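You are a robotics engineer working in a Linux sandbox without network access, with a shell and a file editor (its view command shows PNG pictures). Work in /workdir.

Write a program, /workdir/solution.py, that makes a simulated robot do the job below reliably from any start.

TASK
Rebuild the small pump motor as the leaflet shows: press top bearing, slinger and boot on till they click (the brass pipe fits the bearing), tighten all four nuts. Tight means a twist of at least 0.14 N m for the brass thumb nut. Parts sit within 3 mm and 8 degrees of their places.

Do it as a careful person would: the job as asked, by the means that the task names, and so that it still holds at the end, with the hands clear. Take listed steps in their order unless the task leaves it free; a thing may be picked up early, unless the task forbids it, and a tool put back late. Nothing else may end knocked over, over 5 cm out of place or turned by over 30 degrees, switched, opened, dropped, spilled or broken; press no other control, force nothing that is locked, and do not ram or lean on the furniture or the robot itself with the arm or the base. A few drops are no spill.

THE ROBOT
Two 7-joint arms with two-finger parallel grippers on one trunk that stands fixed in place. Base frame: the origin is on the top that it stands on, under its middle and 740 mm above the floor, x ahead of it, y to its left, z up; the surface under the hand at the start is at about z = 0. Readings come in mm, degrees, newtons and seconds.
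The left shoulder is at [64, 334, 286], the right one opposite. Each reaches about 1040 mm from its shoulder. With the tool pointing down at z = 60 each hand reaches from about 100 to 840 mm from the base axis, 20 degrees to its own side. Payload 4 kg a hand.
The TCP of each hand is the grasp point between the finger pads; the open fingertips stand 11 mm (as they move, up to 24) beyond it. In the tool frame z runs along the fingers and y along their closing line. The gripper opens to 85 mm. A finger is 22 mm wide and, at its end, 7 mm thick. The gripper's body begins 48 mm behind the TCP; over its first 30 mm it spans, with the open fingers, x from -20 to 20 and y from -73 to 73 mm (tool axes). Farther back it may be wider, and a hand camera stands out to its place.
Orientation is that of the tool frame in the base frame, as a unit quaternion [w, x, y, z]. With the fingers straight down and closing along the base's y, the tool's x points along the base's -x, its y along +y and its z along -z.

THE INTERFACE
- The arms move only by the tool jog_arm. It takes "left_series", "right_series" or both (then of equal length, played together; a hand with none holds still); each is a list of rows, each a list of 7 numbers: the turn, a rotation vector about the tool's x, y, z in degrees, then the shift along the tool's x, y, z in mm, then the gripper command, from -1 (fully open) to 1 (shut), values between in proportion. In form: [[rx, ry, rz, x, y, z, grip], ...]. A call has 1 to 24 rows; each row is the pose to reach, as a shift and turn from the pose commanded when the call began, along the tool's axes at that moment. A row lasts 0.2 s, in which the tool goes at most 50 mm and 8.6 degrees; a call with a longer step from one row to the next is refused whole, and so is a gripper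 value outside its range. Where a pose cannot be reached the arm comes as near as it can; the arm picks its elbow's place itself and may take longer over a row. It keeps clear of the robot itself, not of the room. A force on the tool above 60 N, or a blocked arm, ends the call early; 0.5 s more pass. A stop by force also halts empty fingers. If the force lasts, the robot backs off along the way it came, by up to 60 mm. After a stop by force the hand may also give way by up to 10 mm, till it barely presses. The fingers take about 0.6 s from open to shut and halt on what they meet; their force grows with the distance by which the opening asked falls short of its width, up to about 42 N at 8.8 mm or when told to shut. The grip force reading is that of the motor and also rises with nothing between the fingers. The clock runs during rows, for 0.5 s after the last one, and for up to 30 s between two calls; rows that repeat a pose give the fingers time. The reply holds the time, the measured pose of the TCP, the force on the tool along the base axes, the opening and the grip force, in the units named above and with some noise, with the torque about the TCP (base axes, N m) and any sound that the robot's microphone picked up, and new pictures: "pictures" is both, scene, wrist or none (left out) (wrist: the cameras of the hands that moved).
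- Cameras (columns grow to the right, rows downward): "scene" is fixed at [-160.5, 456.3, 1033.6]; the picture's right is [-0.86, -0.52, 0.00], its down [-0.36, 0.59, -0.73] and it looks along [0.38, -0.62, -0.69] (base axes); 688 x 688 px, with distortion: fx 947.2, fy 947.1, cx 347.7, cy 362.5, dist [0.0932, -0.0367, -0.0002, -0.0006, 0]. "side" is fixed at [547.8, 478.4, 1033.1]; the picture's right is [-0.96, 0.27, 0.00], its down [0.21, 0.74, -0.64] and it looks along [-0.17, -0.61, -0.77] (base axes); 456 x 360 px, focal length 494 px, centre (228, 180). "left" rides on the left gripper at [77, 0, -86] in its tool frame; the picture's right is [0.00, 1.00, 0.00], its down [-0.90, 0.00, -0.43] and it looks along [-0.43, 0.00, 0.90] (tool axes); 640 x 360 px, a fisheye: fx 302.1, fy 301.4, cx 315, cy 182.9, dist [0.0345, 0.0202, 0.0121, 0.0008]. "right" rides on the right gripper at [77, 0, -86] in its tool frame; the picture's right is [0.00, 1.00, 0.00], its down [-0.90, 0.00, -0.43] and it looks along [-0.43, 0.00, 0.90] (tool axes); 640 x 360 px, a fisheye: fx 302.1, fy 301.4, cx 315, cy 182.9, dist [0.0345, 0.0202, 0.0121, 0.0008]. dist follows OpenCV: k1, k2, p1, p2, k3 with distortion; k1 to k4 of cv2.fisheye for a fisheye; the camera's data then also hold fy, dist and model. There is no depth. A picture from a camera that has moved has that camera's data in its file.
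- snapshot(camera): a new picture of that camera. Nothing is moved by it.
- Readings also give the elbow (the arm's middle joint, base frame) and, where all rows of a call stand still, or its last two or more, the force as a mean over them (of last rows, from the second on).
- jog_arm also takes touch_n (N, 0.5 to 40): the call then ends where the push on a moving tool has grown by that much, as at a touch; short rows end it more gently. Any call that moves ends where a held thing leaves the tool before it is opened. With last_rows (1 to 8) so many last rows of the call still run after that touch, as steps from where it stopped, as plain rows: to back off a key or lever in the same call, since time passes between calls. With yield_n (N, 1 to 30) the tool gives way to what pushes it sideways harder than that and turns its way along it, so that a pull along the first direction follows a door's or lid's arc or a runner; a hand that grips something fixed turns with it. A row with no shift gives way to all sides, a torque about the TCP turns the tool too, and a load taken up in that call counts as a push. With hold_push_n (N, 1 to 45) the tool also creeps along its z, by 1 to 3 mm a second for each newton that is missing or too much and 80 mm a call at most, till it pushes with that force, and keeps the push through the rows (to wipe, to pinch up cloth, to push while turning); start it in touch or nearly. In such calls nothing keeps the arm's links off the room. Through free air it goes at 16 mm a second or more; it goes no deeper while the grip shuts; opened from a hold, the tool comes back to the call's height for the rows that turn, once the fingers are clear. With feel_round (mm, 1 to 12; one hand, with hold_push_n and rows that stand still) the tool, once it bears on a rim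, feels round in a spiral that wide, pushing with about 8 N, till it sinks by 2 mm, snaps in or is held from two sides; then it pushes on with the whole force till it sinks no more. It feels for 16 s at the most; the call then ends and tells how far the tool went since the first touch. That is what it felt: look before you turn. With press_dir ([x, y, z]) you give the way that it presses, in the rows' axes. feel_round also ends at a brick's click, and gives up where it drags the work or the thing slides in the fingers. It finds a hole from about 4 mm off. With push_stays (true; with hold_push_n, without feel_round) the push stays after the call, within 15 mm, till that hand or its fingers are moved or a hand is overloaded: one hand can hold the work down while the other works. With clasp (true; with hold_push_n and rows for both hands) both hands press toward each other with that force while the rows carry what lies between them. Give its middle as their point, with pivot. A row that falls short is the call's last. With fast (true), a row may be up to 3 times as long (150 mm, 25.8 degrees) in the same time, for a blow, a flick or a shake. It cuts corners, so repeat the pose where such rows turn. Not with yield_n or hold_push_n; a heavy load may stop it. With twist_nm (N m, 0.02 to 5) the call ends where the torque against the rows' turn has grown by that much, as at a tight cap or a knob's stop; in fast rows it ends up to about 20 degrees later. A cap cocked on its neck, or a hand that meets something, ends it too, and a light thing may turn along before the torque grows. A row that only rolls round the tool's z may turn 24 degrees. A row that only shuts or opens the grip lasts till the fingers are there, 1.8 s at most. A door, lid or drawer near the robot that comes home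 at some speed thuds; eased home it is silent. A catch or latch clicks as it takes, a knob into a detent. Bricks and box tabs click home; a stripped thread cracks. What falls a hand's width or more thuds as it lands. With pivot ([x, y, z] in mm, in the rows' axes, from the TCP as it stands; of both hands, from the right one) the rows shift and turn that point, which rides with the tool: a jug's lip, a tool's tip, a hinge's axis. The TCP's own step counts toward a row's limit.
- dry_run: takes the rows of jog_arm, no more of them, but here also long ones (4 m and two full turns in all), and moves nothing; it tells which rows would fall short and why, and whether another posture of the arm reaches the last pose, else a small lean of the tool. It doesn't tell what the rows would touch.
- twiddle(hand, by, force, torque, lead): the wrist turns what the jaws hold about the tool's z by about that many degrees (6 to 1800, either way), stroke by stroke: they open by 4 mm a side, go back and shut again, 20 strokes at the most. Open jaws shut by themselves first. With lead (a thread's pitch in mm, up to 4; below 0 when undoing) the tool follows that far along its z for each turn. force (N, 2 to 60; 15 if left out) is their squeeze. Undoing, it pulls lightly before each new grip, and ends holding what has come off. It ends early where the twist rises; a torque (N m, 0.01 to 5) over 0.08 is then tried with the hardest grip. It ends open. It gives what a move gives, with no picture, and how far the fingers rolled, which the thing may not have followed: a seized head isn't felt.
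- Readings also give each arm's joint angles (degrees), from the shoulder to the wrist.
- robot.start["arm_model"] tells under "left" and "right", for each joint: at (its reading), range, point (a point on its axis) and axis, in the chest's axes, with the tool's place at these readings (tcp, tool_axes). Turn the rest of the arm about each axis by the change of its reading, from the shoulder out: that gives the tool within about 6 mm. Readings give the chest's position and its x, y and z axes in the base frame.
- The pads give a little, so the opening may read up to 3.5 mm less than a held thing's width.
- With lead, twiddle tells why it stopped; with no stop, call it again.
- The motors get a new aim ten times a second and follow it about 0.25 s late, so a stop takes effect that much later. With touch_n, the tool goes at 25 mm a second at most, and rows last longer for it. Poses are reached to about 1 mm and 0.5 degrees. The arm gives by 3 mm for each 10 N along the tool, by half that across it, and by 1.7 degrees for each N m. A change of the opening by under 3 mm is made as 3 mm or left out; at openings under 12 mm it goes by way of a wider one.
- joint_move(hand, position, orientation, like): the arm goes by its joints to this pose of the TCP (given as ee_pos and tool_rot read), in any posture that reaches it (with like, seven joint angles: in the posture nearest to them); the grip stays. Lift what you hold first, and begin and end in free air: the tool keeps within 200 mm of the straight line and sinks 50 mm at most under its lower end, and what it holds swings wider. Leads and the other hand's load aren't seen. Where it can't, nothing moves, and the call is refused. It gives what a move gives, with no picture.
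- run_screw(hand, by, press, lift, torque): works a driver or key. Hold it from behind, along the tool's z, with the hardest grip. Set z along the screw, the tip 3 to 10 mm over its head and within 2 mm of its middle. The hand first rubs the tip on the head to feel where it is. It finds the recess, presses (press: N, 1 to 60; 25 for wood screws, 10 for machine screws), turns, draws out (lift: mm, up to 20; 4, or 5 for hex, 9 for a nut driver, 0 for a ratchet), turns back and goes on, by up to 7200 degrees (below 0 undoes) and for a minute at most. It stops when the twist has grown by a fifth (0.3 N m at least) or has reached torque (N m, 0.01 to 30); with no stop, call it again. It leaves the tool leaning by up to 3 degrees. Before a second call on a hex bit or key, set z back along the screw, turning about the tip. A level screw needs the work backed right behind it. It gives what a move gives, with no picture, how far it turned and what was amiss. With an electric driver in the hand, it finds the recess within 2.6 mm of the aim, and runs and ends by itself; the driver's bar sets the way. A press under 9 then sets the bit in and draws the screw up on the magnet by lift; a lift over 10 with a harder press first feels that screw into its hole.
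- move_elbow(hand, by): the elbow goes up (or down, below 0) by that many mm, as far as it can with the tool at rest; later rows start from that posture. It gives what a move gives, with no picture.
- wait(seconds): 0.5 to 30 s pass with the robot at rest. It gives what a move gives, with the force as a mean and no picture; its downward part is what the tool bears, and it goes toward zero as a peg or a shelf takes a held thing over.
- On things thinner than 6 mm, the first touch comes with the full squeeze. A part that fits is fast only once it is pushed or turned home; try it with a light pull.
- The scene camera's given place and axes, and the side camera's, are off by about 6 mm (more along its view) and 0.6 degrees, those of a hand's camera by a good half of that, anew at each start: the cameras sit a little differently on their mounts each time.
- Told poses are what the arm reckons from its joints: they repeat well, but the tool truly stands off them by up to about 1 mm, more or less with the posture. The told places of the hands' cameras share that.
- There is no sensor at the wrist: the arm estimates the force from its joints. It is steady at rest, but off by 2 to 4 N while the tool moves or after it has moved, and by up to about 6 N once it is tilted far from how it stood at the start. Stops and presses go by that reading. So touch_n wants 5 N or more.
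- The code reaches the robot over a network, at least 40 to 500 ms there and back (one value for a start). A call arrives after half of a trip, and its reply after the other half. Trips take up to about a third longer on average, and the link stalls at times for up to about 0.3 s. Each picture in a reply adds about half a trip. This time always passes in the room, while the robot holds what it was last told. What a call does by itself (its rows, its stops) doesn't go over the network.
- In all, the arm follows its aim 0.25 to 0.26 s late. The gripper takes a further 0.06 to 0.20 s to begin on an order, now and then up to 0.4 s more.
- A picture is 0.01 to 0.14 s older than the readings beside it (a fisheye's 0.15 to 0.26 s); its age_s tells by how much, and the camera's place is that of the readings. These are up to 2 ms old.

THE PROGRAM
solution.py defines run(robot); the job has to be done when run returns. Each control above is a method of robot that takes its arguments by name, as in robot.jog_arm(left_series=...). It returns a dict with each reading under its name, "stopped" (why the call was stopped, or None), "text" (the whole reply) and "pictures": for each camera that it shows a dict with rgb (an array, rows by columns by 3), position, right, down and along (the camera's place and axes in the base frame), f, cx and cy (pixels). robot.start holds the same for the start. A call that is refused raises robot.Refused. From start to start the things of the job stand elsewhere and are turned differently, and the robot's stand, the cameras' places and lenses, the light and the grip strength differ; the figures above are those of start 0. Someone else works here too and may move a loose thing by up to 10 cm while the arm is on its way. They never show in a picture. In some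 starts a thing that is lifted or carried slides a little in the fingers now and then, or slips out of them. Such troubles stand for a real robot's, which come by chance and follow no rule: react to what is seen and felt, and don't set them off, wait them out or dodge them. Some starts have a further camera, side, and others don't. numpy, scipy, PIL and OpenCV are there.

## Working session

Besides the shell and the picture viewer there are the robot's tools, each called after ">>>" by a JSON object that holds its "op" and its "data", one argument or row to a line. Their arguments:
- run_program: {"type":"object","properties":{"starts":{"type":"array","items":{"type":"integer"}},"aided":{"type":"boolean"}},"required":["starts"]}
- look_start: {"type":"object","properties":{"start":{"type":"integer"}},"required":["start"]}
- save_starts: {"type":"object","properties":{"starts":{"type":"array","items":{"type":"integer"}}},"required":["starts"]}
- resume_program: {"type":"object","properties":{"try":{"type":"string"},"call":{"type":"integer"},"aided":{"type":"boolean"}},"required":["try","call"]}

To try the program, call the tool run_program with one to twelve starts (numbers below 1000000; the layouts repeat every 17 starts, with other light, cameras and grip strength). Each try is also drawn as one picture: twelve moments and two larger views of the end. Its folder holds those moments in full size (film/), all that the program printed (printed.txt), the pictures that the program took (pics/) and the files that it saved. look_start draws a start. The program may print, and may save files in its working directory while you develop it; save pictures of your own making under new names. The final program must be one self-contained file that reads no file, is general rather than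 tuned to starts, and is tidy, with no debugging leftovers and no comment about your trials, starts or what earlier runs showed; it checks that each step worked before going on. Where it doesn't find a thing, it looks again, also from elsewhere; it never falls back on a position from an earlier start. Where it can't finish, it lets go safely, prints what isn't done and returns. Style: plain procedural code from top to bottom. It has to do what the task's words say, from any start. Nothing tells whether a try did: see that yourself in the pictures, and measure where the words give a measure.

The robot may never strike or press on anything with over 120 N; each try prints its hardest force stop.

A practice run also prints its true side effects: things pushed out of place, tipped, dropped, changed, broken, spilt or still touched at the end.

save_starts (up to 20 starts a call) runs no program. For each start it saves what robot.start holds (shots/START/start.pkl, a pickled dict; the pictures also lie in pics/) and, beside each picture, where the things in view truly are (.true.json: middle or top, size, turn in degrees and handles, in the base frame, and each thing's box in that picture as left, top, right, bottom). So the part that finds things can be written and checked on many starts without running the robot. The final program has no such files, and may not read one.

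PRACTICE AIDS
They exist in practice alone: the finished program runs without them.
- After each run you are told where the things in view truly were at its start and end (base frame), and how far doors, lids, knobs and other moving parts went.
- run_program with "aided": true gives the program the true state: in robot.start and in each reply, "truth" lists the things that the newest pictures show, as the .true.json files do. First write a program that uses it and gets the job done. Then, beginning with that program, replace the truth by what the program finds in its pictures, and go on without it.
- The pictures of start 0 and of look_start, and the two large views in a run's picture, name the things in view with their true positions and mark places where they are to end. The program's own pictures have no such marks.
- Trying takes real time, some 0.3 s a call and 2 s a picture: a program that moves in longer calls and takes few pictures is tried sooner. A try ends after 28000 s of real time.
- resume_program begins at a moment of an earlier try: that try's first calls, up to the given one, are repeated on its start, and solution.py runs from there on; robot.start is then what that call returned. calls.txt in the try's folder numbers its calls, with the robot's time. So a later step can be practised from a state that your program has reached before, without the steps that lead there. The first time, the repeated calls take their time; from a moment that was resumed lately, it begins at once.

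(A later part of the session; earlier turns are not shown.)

```bash
cd /workdir/dev/src; cat 50_arm.py 55_survey.py 60_pick.py
```

```text
# ---------------------------------------------------------------- moving the arm

class Trouble(Exception):
    """A step that could not be done."""


def call(control, **arguments):
    """Calls the robot, and keeps track of the pose that the hand is told to hold."""
    try:
        reply = getattr(S.robot, control)(**arguments)
    except S.robot.Refused as refusal:
        S.aim, S.aim_axes = tool()
        raise Trouble('the robot refused a move (%s)' % refusal)
    S.reply = {**{k: v for k, v in S.reply.items() if k.startswith(('left_', 'right_'))}, **reply}
    tcp, axes = tool()
    S.aim = np.where(np.abs(tcp - S.aim) > 1.5, tcp, S.aim)
    if np.linalg.norm(turn_between(axes, S.aim_axes)) > 1.5:
        S.aim_axes = axes
    note(control, arguments)  #DBG
    if S.held and opening() < S.held.width - 2.5:
        kind, S.held = S.held.kind, None
        raise Trouble('the %s slipped out of the fingers' % kind)
    return S.reply


def tool(hand='right'):
    w, x, y, z = S.reply[hand + '_tool_rot']
    return np.array(S.reply[hand + '_ee_pos'], float), Rotation.from_quat([x, y, z, w]).as_matrix()


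def here():
    heading = bearing_of([-S.aim_axes[1, 1], S.aim_axes[0, 1]])
    return np.array([*S.aim, heading, -math.degrees(math.asin(S.aim_axes[:2, 2] @ unit(heading)))])


def raised(pose, by):
    return pose + [0, 0, by, 0, 0]


def opening():
    return S.reply['right_width']


def arm_points(q):
    """The tool's place and axes, and each joint's place and axis, at these joint angles."""
    turn, shift, points, axes = np.eye(3), np.zeros(3), [], []
    for angle, rest, point, axis in zip(q, S.arm.at, S.arm.points, S.arm.axes):
        points.append(turn @ point + shift)
        axes.append(turn @ axis)
        step = turn_about(axis, angle - rest)
        turn, shift = turn @ step, turn @ (point - step @ point) + shift
    return turn @ S.arm.tcp + shift, turn @ S.arm.tool, np.array(points), np.array(axes)


def solve_joints(pose, swing):
    """Joint angles that reach the pose with the upper arm twisted by about that much, or None."""
    goal = tool_axes(*pose[3:])
    side = bearing_of((pose[:3] - 310 * goal[:, 2])[:2] - S.base)
    q = np.array([side - swing, 15, swing, 100, 0, 60, wrap(pose[3] - side)])
    for i in range(30):
        tcp, axes, points, joints = arm_points(q)
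        error = np.r_[(pose[:3] - tcp) / 300, Rotation.from_matrix(goal @ axes.T).as_rotvec()]
        if np.abs(error).max() < 1e-3 and i > 8:
            return q
        slope = np.vstack([np.cross(joints, tcp - points).T / 300, joints.T])
        inverse = slope.T @ np.linalg.inv(slope @ slope.T + 1e-3 * np.eye(6))
        upright = np.radians(q - swing) * [0, 0, -0.4 * (i < 8), 0, 0, 0, 0]
        step = inverse @ (error - slope @ upright) + upright
        q = np.clip(q + np.degrees(step) * min(1, 0.4 / np.abs(step).max()), *(S.arm.range + [2.5, -2.5]).T)
    return None


def posture(pose):
    """Joint angles that reach the pose with the elbow up and off the wall, or None."""
    for swing in (0, 35, -35, 70, -70):
        q = solve_joints(pose, swing)
        if q is None and not swing or q is not None and arm_points(q)[2][[3, 5], 1].min() > S.wall + 62:
            return q
    return None


def reachable(*poses):
    return all(posture(pose) is not None for pose in poses)


def jog(pose, step=40, hold=0, width=None, pictures='none', **options):
    """Moves straight to the pose and stays there for some rows. Returns why it was stopped, or None."""
    if width is not None:
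        S.width = width
    turn, shift = turn_between(S.aim_axes, tool_axes(*pose[3:])), (pose[:3] - S.aim) @ S.aim_axes
    turn *= np.linalg.norm(turn) > 0.5
    count = min(max(1, math.ceil(np.linalg.norm(shift) / step), math.ceil(np.linalg.norm(turn) / 8)), 24 - hold)
    rows = [[*(np.r_[turn, shift] * min(1, (i + 1) / count)).tolist(), float(np.clip(1 - S.width / 42.5, -1, 1))]
            for i in range(count + hold)]
    S.aim, S.aim_axes = pose[:3], S.aim_axes @ Rotation.from_rotvec(turn, degrees=True).as_matrix()
    return call('jog_arm', right_series=rows, pictures=pictures, **options)['stopped']


def move(pose, **options):
    """Moves straight to a pose in free air."""
    if jog(pose, **options):
        raise Trouble('the hand met something')


def look(pose, **options):
    """Goes to a pose close by and takes a picture there."""
    stopped = jog(pose, hold=2, pictures='wrist', **options)
    picture = call('snapshot', camera='right')['pictures'] if stopped else S.reply['pictures']
    keep(picture['right'])  #DBG
    return hand_view(picture['right'], *tool(), opening())


def joint_move(pose, q):
    S.aim, S.aim_axes = pose[:3], tool_axes(*pose[3:])
    x, y, z, w = Rotation.from_matrix(S.aim_axes).as_quat().tolist()
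    if call('joint_move', hand='right', position=pose[:3].tolist(), orientation=[w, x, y, z], like=q.tolist())['stopped']:
        raise Trouble('the arm met something')


def grip(width):
    jog(here(), width=width)


def load_points(tcp, axes):
    """Points on the foot and the top of the held part."""
    if not S.held:
        return np.array([tcp])
    reach, top = reach_of(S.held.kind), height_of(S.held.kind)
    rims = np.vstack([circle(0, 0, z, r, 12)[:, :3] for z, r in ((0, reach), (0, reach / 3), (top, reach))])
    return (rims @ S.held.axes.T + S.held.foot) @ axes.T + tcp


def way_is_clear(room, a, b, least):
    """Whether the arm has this much room while its joints go from angles a to b; a tight way may be tighter at its ends."""
    (first, _, joints, _), last = arm_points(a), arm_points(b)[0]
    wall = min(S.wall + 58, joints[[3, 5], 1].min() - 3)
    count = 2 + int(np.abs(b - a).max() / 2)
    for t in sorted(np.linspace(0, 1, count + 1), key=lambda t: t * count % 5):
        tcp, axes, points, _ = arm_points(a + (b - a) * t)
        low = tcp - [0, 0, 12 * min(1, 8 * t, 8 - 8 * t)]
        need = least if least > 6 else min(least, np.linalg.norm(tcp - [first, last], axis=1).min() / 4 - 1.5)
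        if (np.linalg.norm(tcp - first - (last - first) * t) > 170 or points[[3, 5], 1].min() < wall
                or min(hand_gap(room, low, axes, opening()), gap(room, load_points(low, axes))) < need):
            return False
    return True


def find_route(room, goal, least):
    """The shortest clear route: straight up, by the joints through any stops, and straight down to the goal."""
    start, now = here(), np.array(S.reply['right_joint angles'])
    hang = start[2] - min(load_points(*tool())[:, 2].min(), start[2] - 25)
    ups, downs = ([raised(pose, by) for by in sorted({max(0, z + hang - pose[2]) for z in (0, 60, 100, 140, 180, 220)})]
                  for pose in (start, goal))
    sides, vias = [bearing_of(pose[:2] - S.base) for pose in (start, goal)], []
    rolls = [wrap(pose[3] - side) for pose, side in zip((start, goal), sides)]
    for t, swing, reach, z in np.random.default_rng(0).random((40, 4)):
        side = np.interp(t, (0, 1), sides) + 50 * (swing - 0.5)
        vias.append(np.array([*(S.base + (250 + 250 * reach) * unit(side)), 110 + 150 * z + hang,
                              side + np.interp(t, (0, 1), rolls), 0]))
    poses = ups + downs + vias
    angles = functools.lru_cache(None)(lambda i: posture(poses[i]) if i else now)
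    ends = range(len(ups), len(ups) + len(downs))
    queue, done = [((poses[i][2] - start[2]) / 5 + 10 * (i > 0), [i]) for i in range(len(ups))], set()
    while queue:
        cost, route = heapq.heappop(queue)
        i = route[-1]
        if i == -1:
            route[-1] = len(ups)
            return [(poses[k], angles(k)) for k in route]
        if i in done or angles(i) is None or len(route) > 1 and not way_is_clear(room, angles(route[-2]), angles(i), least):
            continue
        done.add(i)
        if i in ends:
            heapq.heappush(queue, (cost, route + [-1]))
        for k in range(len(ups), len(poses)):
            extra = (poses[k][2] - goal[2]) / 5 + 10 * (k > ends[0]) if k in ends else 150 + k
            heapq.heappush(queue, (cost + extra + 1, route + [k]))
    return None


def travel(goal, width=None):
    """Goes to a pose in free air, clear of everything on the bench; if it can, also of where parts may have gone.

    The empty fingers are set to the width before the hand comes down.
    """
    routes = (find_route(free_room(margin=margin), goal, least) for margin, least in ((100, 15), (0, 15), (0, 6), (0, 2)))
    route = next(filter(None, routes), None)
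    log('travel', goal, route and [pose[:3].round().tolist() for pose, _ in route[:-1]])
    if not route:
        raise Trouble('no way leads to where the hand has to go')
    if route[0][0][2] > here()[2] + 1:
        move(route[0][0])
    for pose, q in route[1:-1]:
        joint_move(pose, q)
    if width is not None:
        S.width = width
        if here()[2] > goal[2] + 3 and opening() > width + 15:
            grip(width)
    if here()[2] > goal[2] + 3:
        move(goal)


def read_arm(start):
    model, chest = start['arm_model']['right'], np.array(start['chest position'])
    axes = np.array(model['axis'], float)
    S.arm = SimpleNamespace(
        at=model['at'], range=np.array(model['range'], float), points=np.array(model['point']) + chest,
        axes=axes / np.linalg.norm(axes, axis=1, keepdims=True), tcp=np.array(model['tcp']) + chest,
        tool=np.array(model['tool_axes'], float).T)
    S.base = S.arm.points[0, :2]

# ---------------------------------------------------------------- looking the bench over

# Rounds of views: the hand's height and heading, and its places relative to the jig.
SURVEYS = [
    (300, 0, [(60, 30), (60, -150), (60, -330), (-130, -330), (-250, -350), (-130, -150), (-130, 30), (-220, 90)]),
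    (260, -90, [(-250, 200), (-80, 200), (90, 170), (90, -60), (-60, -60), (-200, -20), (-60, -230), (90, -250), (-200, -300)]),
]


def park_left():
    """Swings the left hand round its shoulder, out of the right one's way."""
    tcp, axes = tool('left')
    shoulder = S.base * [1, -1]
    side, reach = bearing_of(tcp[:2] - shoulder), np.linalg.norm(tcp[:2] - shoulder)
    way = [[*(shoulder + (reach + (310 - reach) * t) * unit(side + (30 - side) * t)), tcp[2] + (380 - tcp[2]) * t]
           for t in np.linspace(0, 1, 21)[1:]]
    call('jog_arm', left_series=[[0, 0, 0, *((p - tcp) @ axes).tolist(), -1] for p in way], fast=True, pictures='none')


def view_from(pose):
    """Takes a picture from high over the bench, or returns None where the arm can't go there."""
    pose = np.array(pose, float)
    q = posture(pose)
    if q is None or S.heights is not None and hand_gap(free_room(), pose[:3], tool_axes(*pose[3:]), 85) < 8:
        return None
    if S.heights is None:
        joint_move(pose, q)
    else:
        travel(pose)
    return look(pose, width=85)


def find_jig():
    """Finds the jig, and learns from views of it how the hand's camera sits on its mount."""
    rough = rough_jig([read_picture(picture) for picture in S.reply['pictures'].values()])
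    park_left()
    cams = []
    for y in (None, -250, 0, -450):
        if y is not None:
            cams.append(view_from([380, y, 380, 0, 0]))
            rough = rough_jig(cams + [read_picture(call('snapshot', camera='scene')['pictures']['scene'])])
        if rough is not None:
            first = 90 if S.reply['right_joint angles'][6] > 0 else -90
            views = [view_from([*rough, z, heading, 0]) for heading, z in ((first, 180), (0, 290), (-first, 180), (0, 180))]
            views = [cam for cam in views if cam]
            mount, S.jig, S.jig_yaw, quality = calibrate(views, rough)
            if quality > 0.45 and len(views) > 2:
                S.mount, S.bench = mount, S.jig[2]
                return [mounted(cam, mount) for cam in views]
    raise Trouble('the jig was not found')


def bench_ground():
    return ground_grid(S.jig[:2] + [-420, -490], S.jig[:2] + [190, 240])


def wanted():
    """The kinds of all the parts that should be on the bench."""
    return [kind for kind in SHAPES if kind != 'pipe' or not S.pipe
            for _ in range(COUNTS.get(kind, 1) - S.fitted.count(kind))]


def survey(cams):
    """Finds the parts and maps what else is on the bench. Where one is missing, it looks again from elsewhere."""
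    for z, heading, spots in SURVEYS:
        for xy in S.jig[:2] + spots:
            if np.linalg.norm(xy - S.base) > 200:
                cams += filter(None, [view_from([*xy, z, heading, 0])])
        S.loose = find_parts(cams, wanted(), bench_ground())
        log('found', len(S.loose), 'of', len(wanted()), [(p.kind, p.xy.round().tolist(), round(p.sure, 2)) for p in S.loose])
        map_bench(cams)
        if len(S.loose) == len(wanted()):
            break
    for part in S.loose:
        if part.kind == 'stator':
            part.yaw = nameplate(cams, part.xy)[0]

# ---------------------------------------------------------------- taking parts and putting them down

def grasp_pose(kind, xy, heading, lean):
    """The pose that holds a part standing at xy; a leaning hand holds it near the fingers' low corner."""
    radius, height, floor = GRIPS[kind]
    across = np.clip(lean / 4, -9, 9)
    height = max(height, floor + 1.5 + (11 - abs(across)) * math.sin(math.radians(abs(lean))))
    tcp = np.array([*xy, S.bench + height]) - tool_axes(heading, lean) @ [across, 0, fingertip(2 * radius)]
    return np.array([*tcp, heading, lean])


def backed(pose, by):
    return pose - np.r_[tool_axes(*pose[3:])[:, 2] * by, 0, 0]


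def hover_pose(kind, grasp):
    return backed(grasp, height_of(kind) - GRIPS[kind][1] + 32 + (35 if radius_of(kind) > 25 else 0))


def suits_jig(kind, yaw):
    """Whether a part with this yaw in the hand can be fitted: on the stator the fingers must pass between the studs."""
    return kind != 'stator' or abs(wrap(yaw, 90)) < 17 and abs(wrap(yaw)) > 45


def grasps(part, room):
    """Yields the poses and openings with which the part can be taken: upright ones first, then leaning ones."""
    around = [part.yaw + turn for turn in range(0, 360, 5)]
    fitting = [heading for heading in around if suits_jig(part.kind, part.yaw - heading)]
    for leans, headings, least in (([0], fitting, 2), (range(-60, 46, 5), around, 0)):
        options = []
        for lean, heading, margin in itertools.product(leans, headings, (6, 3)):
            pose, width = grasp_pose(part.kind, part.xy, heading, lean), min(85, 2 * (GRIPS[part.kind][0] + margin))
            side = (pose[:2] + 310 * math.sin(math.radians(lean)) * unit(heading)) - S.base
            if np.linalg.norm(side) > 200 and abs(wrap(heading - bearing_of(side))) < 170:
                spare = hand_gap(room, pose[:3], tool_axes(heading, lean), width)
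                if spare > least:
                    options.append((abs(lean) / 4 + 40 / spare + 12 / margin + abs(wrap(heading)) / 90, pose, width))
        for _, pose, width in sorted(options, key=lambda o: o[0]):
            if reachable(pose, hover_pose(part.kind, pose)):
                yield pose, width


def can_take(part, room):
    return next(grasps(part, room), None) is not None


def face_nameplate(part):
    """Looks at the stator from its sides until it is clear which way its nameplate faces."""
    cams, tried, aim, room = [], [], part.yaw, free_room()
    for _ in range(7):
        poses = [np.array([*(part.xy + out * unit(side)), z, side + turn, 0])
                 for side in range(0, 360, 15) for out, z, turn in ((60, 150, 0), (100, 230, 0), (190, 260, 180))
                 if all(abs(wrap(side - old)) > 25 for old in tried)]
        poses.sort(key=lambda p: abs(wrap(bearing_of(p[:2] - part.xy) - aim)) + p[2] / 4)
        pose = next((p for p in poses if hand_gap(room, p[:3], tool_axes(*p[3:]), 85) > 12 and reachable(p)), None)
        if pose is None:
            break
        tried.append(bearing_of(pose[:2] - part.xy))
        cams.append(view_from(pose))
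        xy, sure = examine(cams, 'stator', part.xy)
        part.yaw, doubt, seen = nameplate(cams, xy)
        log('nameplate', part.yaw, doubt, xy - part.xy, sure)
        if doubt < 9:
            return
        aim = part.yaw if doubt < 90 else np.convolve(np.tile(seen, 3), np.hanning(121), 'same')[360:720].argmin()
    if not cams or doubt > 30:
        raise Trouble('the nameplate of the stator was not found')


def gauge(cam, slide):
    """Measures how the held part sits in the fingers; it may have slid along its axis by about that much."""
    held, tall = S.held, height_of(S.held.kind) > 50
    middle = held.foot + held.axes[:, 2] * (GRIPS[held.kind][1] + 3)

    def sits(x):
        tilt = turn_about((0, 1, 0), x[3])
        return middle + x[:3] + tilt @ (held.foot - middle), tilt @ held.axes

    def seen(x):
        foot, axes = sits(x)
        return cam.tcp + cam.tool @ foot, cam.tool @ axes

    spread = np.array([1.5, 0.15 if len(S.centres) > 1 else 0.7, slide, min(slide, 1.5) if tall else 0.01])
    prior = np.array([0, np.median(S.centres or [0]) - held.foot[1], 0, 0])
    steps = np.stack(np.meshgrid(*(np.arange(-n, n + 1) * 0.5 for n in (8, round(3 * spread[1]), round(6 * slide)))), -1)
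    steps, options = steps.reshape(-1, 3), []
    for tilt in range(-12, 13) if tall and slide > 1 else [0]:
        origin, axes = seen(prior + [0, 0, 0, tilt])
        edges = in_view(cam, placed(part_outline(held.kind, (cam.eye - origin) @ axes), origin, axes))
        scores = edge_score(cam, edges, steps @ cam.tool.T) - 0.002 * (steps ** 2).sum(1) - 0.004 * abs(tilt)
        options.append((scores.max(), prior + [*steps[scores.argmax()], tilt], placed(edges, -origin @ axes, axes.T)))
    score, start, edges = max(options, key=lambda o: o[0])
    x, share = fit_edges(lambda x: [(cam, placed(edges, *seen(x)))], start, spread, (2, 1.5, 1.5), prior)
    log('gauge', held.kind, round(score, 2), x.round(2).tolist(), share)
    if share > 0.3:
        held.foot, held.axes = sits(x)
        if radius_of(held.kind) >= 15 and slide < 1:
            S.centres.append(held.foot[1])
    versus_truth()  #DBG


def close_on(kind):
    """Shuts the fingers on a part and returns a picture of it."""
    cam = look(here(), width=0)
    if abs(opening() + 1 - 2 * GRIPS[kind][0]) > 3:
        raise Trouble('the fingers missed the ' + kind)
    return cam


def take(part):
    """Takes a part from the bench and lifts it a little. A neighbour that is in the way is set aside first."""
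    if not can_take(part, free_room([part])):
        for other in sorted(S.loose, key=lambda p: np.linalg.norm(p.xy - part.xy))[1:5]:
            if other.kind != 'pipe' and can_take(part, free_room([part, other])) and can_take(other, free_room([other])):
                take(other)
                set_aside(away_from=part.xy)
                break
    pose, width = next(grasps(part, free_room([part])), (None, None))
    if pose is None:
        raise Trouble('the hand has no room to take the ' + part.kind)
    log('take', part.kind, pose, width)
    hover = hover_pose(part.kind, pose)
    travel(hover, width)
    if not pinpoint(look(hover), part):
        raise Trouble('the %s is no longer where it was' % part.kind)
    pose = grasp_pose(part.kind, part.xy, *pose[3:])
    move(backed(pose, height_of(part.kind) - GRIPS[part.kind][1] + 5))
    move(pose, step=4, touch_n=9)
    cam = close_on(part.kind)
    S.held = SimpleNamespace(kind=part.kind, foot=([*part.xy, S.bench] - cam.tcp) @ cam.tool * [1, 0, 1],
                             axes=tool_axes(*pose[3:]).T @ spin(part.yaw), width=opening(), tight=part.tight,
                             home=part.xy, heading=pose[3])
    S.loose = [p for p in S.loose if p is not part]
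    gauge(cam, 0.2)
    move(raised(here(), 30), step=15)


def held_lean():
    return bearing_of(-S.held.axes[[2, 0], 2])


def held_yaw(heading):
    """Which way the held part faces when the hand has this heading."""
    return bearing_of(tool_axes(heading, held_lean()) @ S.held.axes[:, 0])


def holding_at(foot, heading):
    """The pose at which the held part stands upright with its foot at that point."""
    return np.array([*(foot - tool_axes(heading, held_lean()) @ S.held.foot), heading, held_lean()])


def held_foot():
    tcp, axes = tool()
    return tcp + axes @ S.held.foot


def depth():
    return held_foot()[2] - S.bench


def sink(pose):
    """Lowers the hand to the pose, or until what it holds bears on something."""
    for _ in range(4):
        before = here()[2]
        if before > pose[2] + 9:
            jog(raised(pose, 7), step=4, touch_n=7)
        jog(raised(pose, max(0, here()[2] - 9 - pose[2])), step=1, touch_n=5)
        if here()[2] < pose[2] + 5 or here()[2] > before - 3:
            return


def let_go(margin=5):
    kind, S.held = S.held.kind, None
    grip(min(85, 2 * (GRIPS[kind][0] + margin)))


def put_down(xy, heading):
    """Stands the held part on the bench."""
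    held, spot = S.held, np.array([*xy, S.bench])
    travel(raised(holding_at(spot, heading), 30))
    gauge(look(here()), 1.5)
    move(raised(holding_at(spot, heading), 16))
    sink(raised(holding_at(spot, heading), -3))
    if depth() > 4:
        draw_disc(S.heights, xy, reach_of(held.kind), depth() + 5)
        raise Trouble('something is in the way of the ' + held.kind)
    part = SimpleNamespace(kind=held.kind, xy=held_foot()[:2], yaw=held_yaw(heading), tight=held.tight)
    S.loose.append(part)
    let_go()
    move(hover_pose(part.kind, here()))
    return part


def set_aside(away_from=None):
    """Stands the held part on a free spot where the upright hand can take it."""
    room, kind, now, options = free_room(finished=True), S.held.kind, here(), []
    for spot in ground_grid(S.jig[:2] + [-240, -400], S.jig[:2] + [100, 170], 15).reshape(-1, 3):
        spare = gap(room, np.array([spot])) - reach_of(kind)
        if spare > 15 and 275 < np.linalg.norm(spot[:2] - S.base) < 600 and (
                away_from is None or np.linalg.norm(spot[:2] - away_from) > 130):
            options.append((np.linalg.norm(spot[:2] - now[:2]) / 10 + np.linalg.norm(spot - S.jig) / 20 - min(spare, 60), spot))
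    for _, spot in sorted(options, key=lambda o: o[0]):
        turned = now[3] + bearing_of(spot[:2] - S.base) - bearing_of(now[:2] - S.base)
        for heading in turned + np.array([0, 30, -30, 60, -60]):
            again = wrap(held_yaw(heading) + 90, 180) if kind == 'stator' else 0
            poses = holding_at(spot, heading), grasp_pose(kind, spot[:2], again, 0)
            width = min(85, 2 * GRIPS[kind][0] + 12)
            if all(hand_gap(room, p[:3], tool_axes(*p[3:]), width) > 10 for p in poses) and reachable(*poses):
                log('set aside', kind, poses[0])
                return put_down(spot[:2], heading)
    raise Trouble('there is no free spot for the ' + kind)


def loose(kind):
    """The part of this kind that is nearest to the jig; a bearing that proved tight comes last."""
    parts = [p for p in S.loose if p.kind == kind]
    if not parts:
        raise Trouble('the %s was not found' % kind)
    return min(parts, key=lambda p: (p.tight, np.linalg.norm(p.xy - S.jig[:2])))


def fetch(kind):
    """Takes a part of this kind with the hand upright; one that needs a leaning hand is first stood elsewhere."""
    part = loose(kind)
    if kind == 'stator':
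        face_nameplate(part)
    for _ in range(3):
        take(part)
        if abs(held_lean()) < 3 and suits_jig(kind, held_yaw(0)):
            return
        part = set_aside()
    raise Trouble('the %s could not be taken upright' % kind)
```

```bash
cd /workdir/dev/src; cat 70_fit.py 90_main.py; cat ../fake.py
```

```text
# ---------------------------------------------------------------- fitting parts

def lower_onto(xy, entry, seat, heading):
    """Lowers the held part over a point of the jig, from its entry height until its foot is at its seat."""
    def at(z):
        return holding_at(on_jig(*xy, z), heading)

    travel(at(entry + 20))
    for count in range(3):
        gauge(look(at(entry + 20), step=15), 1.5)
        move(at(entry + 6))
        sink(at(seat - 2))
        if count and depth() > seat + 2.5:
            jog(here(), hold=3, hold_push_n=8, feel_round=3)
            sink(np.r_[here()[:2], at(seat - 2)[2:]])
        log('foot', (held_foot() - on_jig(*xy)).round(1).tolist(), 'seat', seat)
        if depth() < seat + 2.5:
            return
        move(raised(here(), entry + 6 - depth()), step=10)
    raise Trouble('the %s does not go down to its seat' % S.held.kind)


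def inspect(kind, xy, seat, heading):
    """Looks from above at a part's place on the jig. Returns whether the part sits there."""
    pose = np.array([*on_jig(*xy, max(seat + height_of(kind) + 60, 135 + 60 * ('rotor' in S.fitted))), heading, 0])
    if np.linalg.norm(pose[:2] - here()[:2]) < 6:
        move(raised(here(), pose[2] - here()[2]), step=25)
    else:
        travel(pose)
    cam, heights, scores = look(pose, width=max(S.width, 45)), np.arange(-8, 26, 2), []
    for z in seat + heights:
        origin = on_jig(*xy, z)
        edges = part_outline(kind, cam.eye - origin)
        edges = in_view(cam, placed(edges[edges[:, 2] > height_of(kind) - (5 if kind == 'fan' else 25)], origin, np.eye(3)))
        if kind == 'spring':
            edges = edges[~hidden(edges[:, :3] - S.jig, cam.eye - S.jig, [(15.25, 19.6, 0, 26.9)])]
        scores.append(edge_score(cam, edges, disc_grid(1, 0.5)).max())
    score = np.array(scores)[abs(heights) <= 2].max()
    log('inspect', kind, round(score, 2), round(max(scores), 2), heights[np.argmax(scores)])
    if kind in ('rotor', 'fan', 'sleeve', 'bearing', 'bell') and seat + height_of(kind) > 100:
        find_tip(cam)
    return score > 0.2 and score > 0.85 * max(scores)


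def find_tip(cam):
    """Measures where the tip of the shaft is; it leans a little until the end bell is on."""
    origin, shifts = on_jig(0, 0, SHAFT_TOP - height_of('rotor')), disc_grid(5, 0.5)
    edges = part_outline('rotor', cam.eye - origin)
    edges = edges[edges[:, 2] > 112]
    scores = edge_score(cam, placed(edges, origin, np.eye(3)), shifts)
    x, share = fit_edges(lambda x: [(cam, placed(edges, origin + x, np.eye(3)))], shifts[scores.argmax()], [2, 2, 0.3])
    log('tip', x.round(2).tolist(), share, scores.max())
    if share > 0.3:
        S.tip = x[:2] @ spin(S.jig_yaw)[:2, :2]


def shift_by(shift):
    """Shifts the pose that the hand is told to hold, whatever it bears on."""
    count = min(20, math.ceil(np.linalg.norm(shift)))
    grip_order = float(np.clip(1 - S.width / 42.5, -1, 1))
    rows = [[0, 0, 0, *(shift @ S.aim_axes * min(1, (i + 1) / count)).tolist(), grip_order] for i in range(count + 2)]
    return call('jog_arm', right_series=rows, pictures='none')


def push_home():
    """Pushes down, harder step by step, until a click is heard. The hand leans in to make up for the arm's give."""
    start, clicked, count = here(), False, 0
    step = 3.5 * np.r_[-0.16 * unit(bearing_of(start[:2] - S.base) + 10), -1]
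    while not clicked and count < 10 and S.reply['right_ft_force'][2] < 36:
        clicked, count = 'snap' in str(shift_by(step).get('heard')), count + 1
    shift_by(-count * step)
    return clicked


def press_top(xy, top, heading):
    """Presses with the shut fingertips on what stands at a point of the jig. Returns whether it clicked."""
    pose = np.array([*on_jig(*xy, top + fingertip(0)), heading, 0])
    if np.linalg.norm(pose[:2] - here()[:2]) > 6 or abs(wrap(heading - here()[3])) > 20:
        travel(raised(pose, 25))
    move(raised(pose, 25))
    move(raised(pose, 6), width=0, hold=3)
    jog(raised(pose, -6), step=1, touch_n=5)
    log('touch', tool()[0][2] - fingertip(0) - S.bench, 'expected', top)
    clicked = abs(here()[2] - pose[2]) < 4 and push_home()
    move(raised(here(), 35), step=10)
    return clicked


def hand_pose_over(rotor):
    """A pose from which a bearing can be slid onto the rotor where it stands on the bench, or None."""
    room = free_room([rotor])
    for heading in sorted(range(-150, 151, 15), key=abs):
        low = raised(grasp_pose('bearing', rotor.xy, heading, 0), 85)
        if hand_gap(room, low[:3], tool_axes(heading, 0), 30) > 12 and reachable(low, raised(low, 100)):
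            return low
    return None


def is_tight(rotor):
    """Tries the held bearing lightly on the rotor's shaft: a press fit stops at its seat, a plain one slides past."""
    pose = hand_pose_over(rotor)
    if pose is None:
        raise Trouble('there is no room over the rotor')

    def at(z):
        return holding_at(np.array([*rotor.xy, S.bench + z]), pose[3])

    travel(at(185))
    cam = look(at(185))
    gauge(cam, 1.5)
    blank_out(cam, load_points(cam.tcp, cam.tool))
    if not pinpoint(cam, rotor):
        raise Trouble('the rotor is no longer where it was')
    move(at(170))
    move(at(142), step=15)
    sink(at(88))
    reached = depth()
    log('dry fit', reached)
    move(at(150), step=8)
    if reached > 99:
        raise Trouble('the bearing does not go onto the shaft')
    return reached > 91.5


def fetch_plain_bearing():
    """The two bearings look alike, but only one is a press fit on the shaft. This takes the other."""
    if not any(p.tight for p in S.loose):
        if hand_pose_over(loose('rotor')) is None:
            take(loose('rotor'))
            set_aside()
        fetch('bearing')
        S.held.tight = is_tight(loose('rotor'))
        if not S.held.tight:
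            return
        set_aside()
    fetch('bearing')


def screw(degrees):
    """Turns the nut between the fingers by that much, or until it is tight. Returns how far, and whether it is."""
    rolled, tight, S.held = 0, False, None
    for _ in range(8):
        if tight or rolled > degrees - 20:
            break
        reply = call('twiddle', hand='right', by=min(degrees - rolled, 1800), lead=PITCH, torque=0.2)
        rolled, tight = rolled + reply['fingers rolled'], 'torque asked' in str(reply['stopped'])
    S.width = opening()
    return rolled, tight


def stud_heading(stud):
    return wrap(bearing_of(stud) + 90, 180)


# ---------------------------------------------------------------- the steps of the leaflet

def fit(kind, xy, entry, release, seat, heading=0):
    """Fits a part at a point of the jig (the shaft's tip if None): lowers it, lets go, and checks where it sits."""
    xy = S.tip if xy is None else xy
    lost = wanted().count(kind) > sum(p.kind == kind for p in S.loose)
    if not (lost and inspect(kind, xy, seat, heading)):
        if kind == 'bearing' and kind not in S.fitted:
            fetch_plain_bearing()
        else:
            fetch(kind)
        turn = {'stator': wrap(180 + S.jig_yaw - held_yaw(0)), 'bell': wrap(S.jig_yaw - held_yaw(0), 90)}.get(kind, heading)
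        lower_onto(xy, entry, release, turn)
        if kind == 'nut':
            screw(1500)
        else:
            if kind == 'slinger' and push_home():
                S.clicked.append(kind)
            let_go()
        if not inspect(kind, xy, seat, here()[3]):
            raise Trouble('the %s does not sit in its place' % kind)
    S.fitted.append(kind)


def clear_the_jig():
    """Moves those parts away from the jig that the hand could not take, or would brush, as the motor grows."""
    room = free_room(S.loose, finished=True)
    for part in list(S.loose):
        distance = np.linalg.norm(part.xy - S.jig[:2])
        if part.kind not in ('spring', 'stator', 'pipe') and distance < 170 and any(part is p for p in S.loose):
            if part.kind == 'rotor' and distance < 125 or not can_take(part, room):
                take(part)
                set_aside()


def set_pipe_on():
    """Stands the pipe on the top bearing."""
    take(loose('pipe'))
    heading = next((h for h in sorted(range(-150, 151, 30), key=abs)
                    if reachable(*(holding_at(on_jig(0, 0, z), h) for z in (125, 180)))), 0)
    lower_onto(S.tip, SHAFT_TOP, 125.7, heading)
    S.pipe = SimpleNamespace(held=S.held, pose=here())
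    let_go()
    move(hover_pose('pipe', here()))


def press_bearing():
    if not press_top(S.tip, 190, 0):
        raise Trouble('the top bearing did not click')


def put_pipe_back():
    """Takes the pipe off the shaft and stands it where it stood."""
    held = S.pipe.held
    pose = raised(S.pipe.pose, -1.2)
    travel(hover_pose('pipe', pose), 2 * GRIPS['pipe'][0] + 12)
    move(backed(pose, 22), hold=2)
    move(pose, step=4, touch_n=9)
    close_on('pipe')
    S.held = held
    move(raised(here(), 50), step=10)
    S.pipe = None
    put_down(held.home, held.heading)


def tighten_nuts():
    """Tightens the nuts crosswise, round after round, until none of them turns any more."""
    firm = 0
    for stud in [STUDS[i] for i in (0, 2, 1, 3)] * 4:
        pose = raised(grasp_pose('nut', on_jig(*stud)[:2], stud_heading(stud), 0), 120.5)
        travel(raised(pose, 45), 2 * GRIPS['nut'][0] + 11)
        move(raised(pose, 14))
        move(pose, step=4, touch_n=9)
        rolled, tight = screw(3000)
        if not (inspect('nut', stud, 120, here()[3]) and tight):
            raise Trouble('a nut does not tighten')
        firm = firm + 1 if rolled < 25 else 1
        if firm == 4:
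            return
    raise Trouble('the nuts keep turning')


def press_slinger():
    """Presses the slinger once more where it has not clicked yet."""
    if 'slinger' not in S.clicked:
        pose = raised(grasp_pose('slinger', S.jig[:2], 0, 0), 131.5)
        travel(raised(pose, 45), 28)
        move(pose, step=4, touch_n=9)
        close_on('slinger')
        clicked = push_home()
        grip(28)
        move(raised(here(), 50), step=15)
        if not clicked:
            raise Trouble('the slinger did not click')


def press_boot():
    if not press_top(CUP, 83.5, 90):
        raise Trouble('the boot did not click')


# Each step: what it does, its function and that function's arguments.
STEPS = [
    ('clear the room round the jig', clear_the_jig),
    ('fit the wave spring', fit, 'spring', (0, 0), 27, 26, 14),
    ('fit the bottom bearing', fit, 'bearing', (0, 0), 27, 24.5, 22),
    ('fit the stator', fit, 'stator', (0, 0), STUD_TOP, 22, 22),
    ('fit the rotor', fit, 'rotor', (0, 0), 106, 22, 22),
    ('fit the fan', fit, 'fan', None, SHAFT_TOP, 76, 76),
    ('fit the sleeve', fit, 'sleeve', None, SHAFT_TOP, 103.5, 103.5),
    ('fit the top bearing', fit, 'bearing', None, SHAFT_TOP, 117, 116.7),
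    ('set the pipe on the top bearing', set_pipe_on),
    ('press the top bearing on', press_bearing),
    ('put the pipe back', put_pipe_back),
    ('fit the end bell', fit, 'bell', (0, 0), SHAFT_TOP, 98, 98),
    *[('fit spacer %d' % (i + 1), fit, 'spacer', stud, STUD_TOP, 110, 110, stud_heading(stud)) for i, stud in enumerate(STUDS)],
    *[('run on nut %d' % (i + 1), fit, 'nut', stud, STUD_TOP, 124.8, 121.5, stud_heading(stud)) for i, stud in enumerate(STUDS)],
    ('tighten the nuts', tighten_nuts),
    ('fit the slinger', fit, 'slinger', None, SHAFT_TOP, 131.5, 130.5),
    ('press the slinger on', press_slinger),
    ('fit the capacitor', fit, 'capacitor', CUP, 32, 12, 12, 90),
    ('fit the boot', fit, 'boot', CUP, 76, 62.7, 62.7, 90),
    ('press the boot on', press_boot),
]


def get_clear():
    """Lifts the hand straight out of whatever it was at, and puts down what it holds."""
    if not S.held:
        grip(min(85, opening() + 8))
    low = min(load_points(*tool())[:, 2].min(), here()[2] - 25) - S.bench
    over_jig = np.linalg.norm(here()[:2] - S.jig[:2]) < 110
    rise = (SHAFT_TOP + 15 if over_jig else 70) - low
    if rise > 0 and jog(raised(here(), rise), step=5, touch_n=15) and S.held:
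        let_go()
        jog(raised(here(), rise), step=5, touch_n=15)
    if S.held and S.held.kind == 'pipe':
        put_down(S.held.home, S.held.heading)
    if S.held:
        set_aside()


def attempt(step, *arguments):
    """Does a step. After a trouble it gets clear, looks the bench over anew and tries again."""
    for count in range(5):
        try:
            if count:
                get_clear()
                survey([])
            return step(*arguments)
        except Trouble as trouble:
            print('Trouble: %s.' % trouble)
            log('TROUBLE', trouble)
    raise Trouble('five tries failed')


def run(robot):
    vars(S).update(robot=robot, reply=robot.start, mount=np.zeros(6), heights=None, wall=-999, held=None, pipe=None,
                   width=85, centres=[], loose=[], fitted=[], clicked=[], tip=np.zeros(2))
    S.aim, S.aim_axes = tool()
    read_arm(robot.start)
    steps = list(STEPS)
    try:
        if not restore(steps):  #DBG
         survey(find_jig())
        while steps:
            checkpoint(len(STEPS) - len(steps), steps[0][0])  #DBG
            attempt(*steps[0][1:])
            steps.pop(0)
    except Trouble as trouble:
        print('Stopped: %s. Not done: %s.' % (trouble, '; '.join(step[0] for step in steps)))
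    try:
        if S.heights is not None:
            get_clear()
            view_from([*(S.jig[:2] + [0, -60]), 300, 0, 0])
    except Trouble as trouble:
        print('The hand could not be drawn clear: %s.' % trouble)
    if not steps:
        print('The motor is rebuilt.')
# offline logic test: python3 dev/fake.py [layouts]
exec(open('dev/v.py').read())
import copy,os
QUIET=not os.environ.get('V')
def states():
    out={}
    for d in sorted(glob.glob('runs/02[23]_start*')):
        out[int(d.split('start')[1])%17]=load(d+'/state_0.pkl')
    ref=out[0]
    for s,o in load('dev/state007.pkl').items():
        if s not in out:
            n=copy.deepcopy(ref); n.update({k:o[k] for k in ('heights','wall','jig','jig_yaw','bench','loose','corner')})
            for p in n['loose']: p.tight=False; p.yaw=0.
            for p in n['loose']:
                if p.kind=='stator': p.yaw=[t['yaw'] for t in truth(s) if 'stator' in t['name']][0]+180
            out[s]=n
    return dict(sorted(out.items()))
class Fake:
    class Refused(Exception): pass
    def __init__(s,q):
        s.q=q; s.p,s.R=arm_points(q)[:2]; s.w=85; s.t=0; s.n=0; s.pics=0; s.jm=0; s.short=[]
    def reply(s,**k):
        s.n+=1; x,y,z,w=Rotation.from_matrix(s.R).as_quat()
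        return {'right_ee_pos':s.p.tolist(),'right_tool_rot':[w,x,y,z],'right_width':s.w,'right_ft_force':[0,0,0],'right_joint angles':s.q.tolist(),'stopped':None,'pictures':{'right':None},'time_s':s.t,**k}
    def track(s):
        for i in range(40):
            tcp,axes,points,joints=arm_points(s.q)
            e=np.r_[(s.p-tcp)/300,Rotation.from_matrix(s.R@axes.T).as_rotvec()]
            if abs(e).max()<1e-3: break
            J=np.vstack([np.cross(joints,tcp-points).T/300,joints.T]); st=J.T@np.linalg.solve(J@J.T+1e-4*np.eye(6),e)
            s.q=np.clip(s.q+np.degrees(st)*min(1,.2/abs(st).max()),*S.arm.range.T)
        else: s.short.append((STEP[0],s.p.round().tolist()))
        if arm_points(s.q)[2][[3,5],1].min()<S.wall+50: s.short.append(('wall',STEP[0]))
    def jog_arm(s,right_series,pictures,**k):
        assert 1<=len(right_series)<=24
        rows=np.array(right_series); d=np.diff(np.vstack([np.zeros(7),rows]),axis=0)
        assert np.linalg.norm(d[:,3:6],axis=1).max()<=50 and np.linalg.norm(d[:,:3],axis=1).max()<=8.6
        r=rows[-1]; s.p=s.p+s.R@r[3:6]; s.R=s.R@Rotation.from_rotvec(r[:3],degrees=True).as_matrix(); s.track()
        w=(1-r[6])*42.5
        s.w=w if w>0 else (2*GRIPS[KIND[0]][0] if KIND[0] else 0)
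        s.t+=0.2*len(rows)+1; s.pics+=pictures!='none'
        return s.reply(heard='snap')
    def joint_move(s,hand,position,orientation,like):
        s.t+=abs(np.array(like)-s.q).max()/20+1; s.jm+=1
        s.q=np.array(like); s.p=np.array(position); w,x,y,z=orientation; s.R=Rotation.from_quat([x,y,z,w]).as_matrix(); return s.reply()
    def twiddle(s,hand,by,lead,torque):
        turn=-100 if s.q[6]>0 else 100
        s.R=s.R@spin(-turn); s.q[6]+=turn; s.track(); s.w=33
        if by<1700: return s.reply(**{'fingers rolled':min(by,850)})
        s.tw=getattr(s,'tw',0)+1
        return s.reply(**{'fingers rolled':500 if s.tw<5 else 3,'stopped':'the torque asked for'})
KIND=[None]; STEP=[0]; EV=[]
def note(*a): pass
def keep(*a): pass
def versus_truth(): pass
def hand_view(picture,tcp,axes,width): return SimpleNamespace(tcp=tcp,tool=axes,eye=tcp+axes@[77,0,-86])
def pinpoint(cam,part): return True
def gauge(cam,slide): pass
def blank_out(*a): pass
def examine(cams,kind,xy): return xy,1
def nameplate(cams,xy): return [p.yaw for p in S.loose if p.kind=='stator'][0],0,0
def in_view(cam,e): return e
def edge_score(*a): return np.array([1.])
def find_tip(cam): pass
def map_bench(cams): pass
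def find_parts(*a): return S.loose
_close=close_on
def close_on(kind): KIND[0]=kind; return _close(kind)
_press=press_top
def press_top(*a):
    KIND[0]=None
    global jog
    j=jog
    def jj(pose,**k): return j(raised(pose,6) if k.get('touch_n')==5 else pose,**k)
    jog=jj
    try: return _press(*a)
    finally: jog=j
_tight=is_tight
def is_tight(r): _tight(r); return TIGHT
_aside=set_aside
def set_aside(**k): EV.append('%s:%s(%d)'%(STEP[0],S.held.kind,held_lean())); return _aside(**k)
_route=find_route
ROUTES=[]
def find_route(room,goal,least):
    r=_route(room,goal,least); ROUTES.append(0 if r is None else len(r)); return r
if __name__=='__main__':
  for s,st in states().items():
    if sys.argv[1:] and str(s) not in sys.argv[1:]: continue
    vars(S).clear(); vars(S).update(copy.deepcopy(st)); TIGHT=s%2; EV.clear(); ROUTES.clear()
    pose=np.array([*(S.jig[:2]+[-130,30]),300,0,0]); S.robot=F=Fake(posture(pose)); S.reply=F.reply(); S.aim,S.aim_axes=tool(); t0=time.time(); ok='OK'
    for i,step in enumerate(STEPS):
        STEP[0]=i; log('===',step[0])
        try: step[1](*step[2:])
        except Trouble as e: ok='FAIL %s: %s'%(step[0],e); break
    else:
        get_clear(); view_from([*(S.jig[:2] + [0, -60]), 300, 0, 0])
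    print(s,ok,'t %.0f calls %d jm %d pics %d cpu %.0f'%(F.t,F.n,F.jm,F.pics,time.time()-t0),'noroute',ROUTES.count(0),'via',sum(r>3 for r in ROUTES),' '.join(EV),F.short[:3],flush=True)
```

View /workdir/start0/pics/000_scene.png

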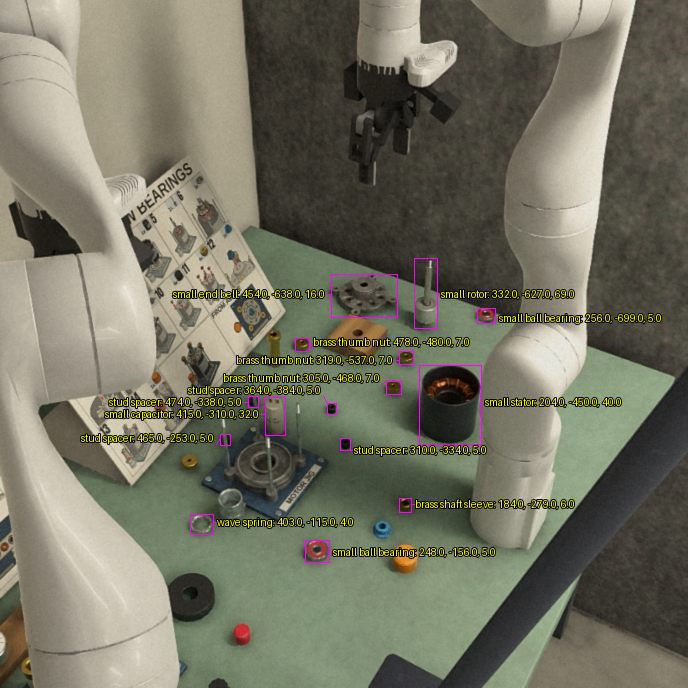

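```bash
cd /workdir; cat dev/v.py dev/sub.py; cat dev/t17.py; ls runs | tail -50; nproc; df -h /workdir | tail -1
```

```text
# offline loader: exec(open('dev/v.py').read())
import pickle,glob,json,sys,time
for _f in sorted(glob.glob('/workdir/dev/src/*.py')):
    if 'dbg' not in _f: exec(compile(open(_f).read(),_f,'exec'))
np.set_printoptions(suppress=True,precision=2,linewidth=170)
QUIET=False
def log(*a):
    if not QUIET: print(*a)
def load(p): return pickle.load(open(p,'rb'))
def grid(ims,n,path='v/a.png'):
    h=max(i.shape[0] for i in ims); w=max(i.shape[1] for i in ims)
    ims=[cv2.copyMakeBorder(np.ascontiguousarray(i),0,h-i.shape[0],0,w-i.shape[1],0) for i in ims]
    while len(ims)%n: ims.append(ims[0]*0)
    cv2.imwrite(path,np.vstack([np.hstack(ims[i:i+n]) for i in range(0,len(ims),n)])[...,::-1])
def truth(s): return json.load(open(f'/workdir/shots/{s%17}/pics/000_scene.true.json'))['things']
def crop(cam,centre,half,px=300,edges=None,found=None,gamma=0.7):
    u=project(cam,np.array(centre,float)); k=px/(2*half*302/np.linalg.norm(np.array(centre)-cam.eye))
    M=np.array([[-k,0,px/2+k*u[0]],[0,-k,px/2+k*u[1]]])
    im=cv2.warpAffine((255*(cam.rgb/255.)**gamma).astype(np.uint8),M,(px,px),flags=cv2.INTER_CUBIC)
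    if edges is not None:
        for i,p in enumerate(project(cam,edges[:,:3])):
            good=found is None or (np.linalg.norm(p-found[1][i])<0.7 and found[2][i]>0.2)
            cv2.circle(im,tuple(np.round(M@[*p,1]).astype(int).tolist()),1 if px>=250 else 0,(255,0,255) if good else (0,255,255),-1)
    return im
def show(i,centre,half,px=300):
    cam,edges=S.dbg[0][i]; return crop(cam,centre,half,px,edges,S.dbg[1][i])
def pic(run,n):
    v=load(glob.glob(f'/workdir/runs/{run}*/p{n:03d}.pkl')[0]); S.mount=v['mount']; S.held=v['held']; S.jig=v['jig']; S.jig_yaw=v['jig_yaw']; S.bench=0 if v['jig'] is None else v['jig'][2]
    cam=hand_view(v,v['tcp'],v['R'],v['width']); cam.v=v; return cam
def zoom(run,ns,box=(215,100,415,330),k=1.6,cols=4,gamma=0.7):
    grid([cv2.resize((255*(pic(run,n).rgb[box[1]:box[3],box[0]:box[2]]/255.)**gamma).astype(np.uint8),None,fx=k,fy=k,interpolation=cv2.INTER_CUBIC) for n in ns],cols)
def sub(p,a,b,n=1):
    p='/workdir/dev/src/'+p; s=open(p).read(); assert s.count(a)>=1,(p,a); open(p,'w').write(s.replace(a,b) if n==0 else s.replace(a,b,n))
__name__='x'
exec(open('dev/fake.py').read())
vars(S).update(states()[5])
for p in S.loose:
    if p.kind=='spacer' and np.linalg.norm(p.xy-S.jig[:2])<120:
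        for room in (free_room([p]),free_room(S.loose)):
            res=[]
            for lean in range(-60,46,5):
                for h in range(0,360,5):
                    pose=grasp_pose('spacer',p.xy,h,lean)
                    R=tool_axes(h,lean); f,b=(x@R.T+pose[:3] for x in hand_points(20))
                    res.append((hand_gap(room,pose[:3],R,20),lean,h,gap(room,f),gap(room,b,6),b[:,2].min()))
            res.sort(reverse=True)
            print(p.xy-S.jig[:2],can_take(p,room))
            for r in res[:6]: print('  ',np.array(r),reachable(grasp_pose('spacer',p.xy,r[2],r[1])))
002_start0
003_start0
004_start0
005_start0
005_start13
005_start8
006_start0
007_start0
007_start12
007_start13
007_start14
007_start15
007_start3
007_start4
007_start7
007_start9
008_start0
008_start9
009_start0
010_start9
011_start9
012_start9
013_start9
014_start9
015_start9
016_start9
017_start9
018_start9
019_start9
020_start9
021_start9
022_start102
022_start103
022_start104
022_start105
022_start106
022_start107
022_start108
022_start109
022_start110
023_start112
023_start113
023_start118
2
/dev/vda        252G  2.3G   79G   3% /
```

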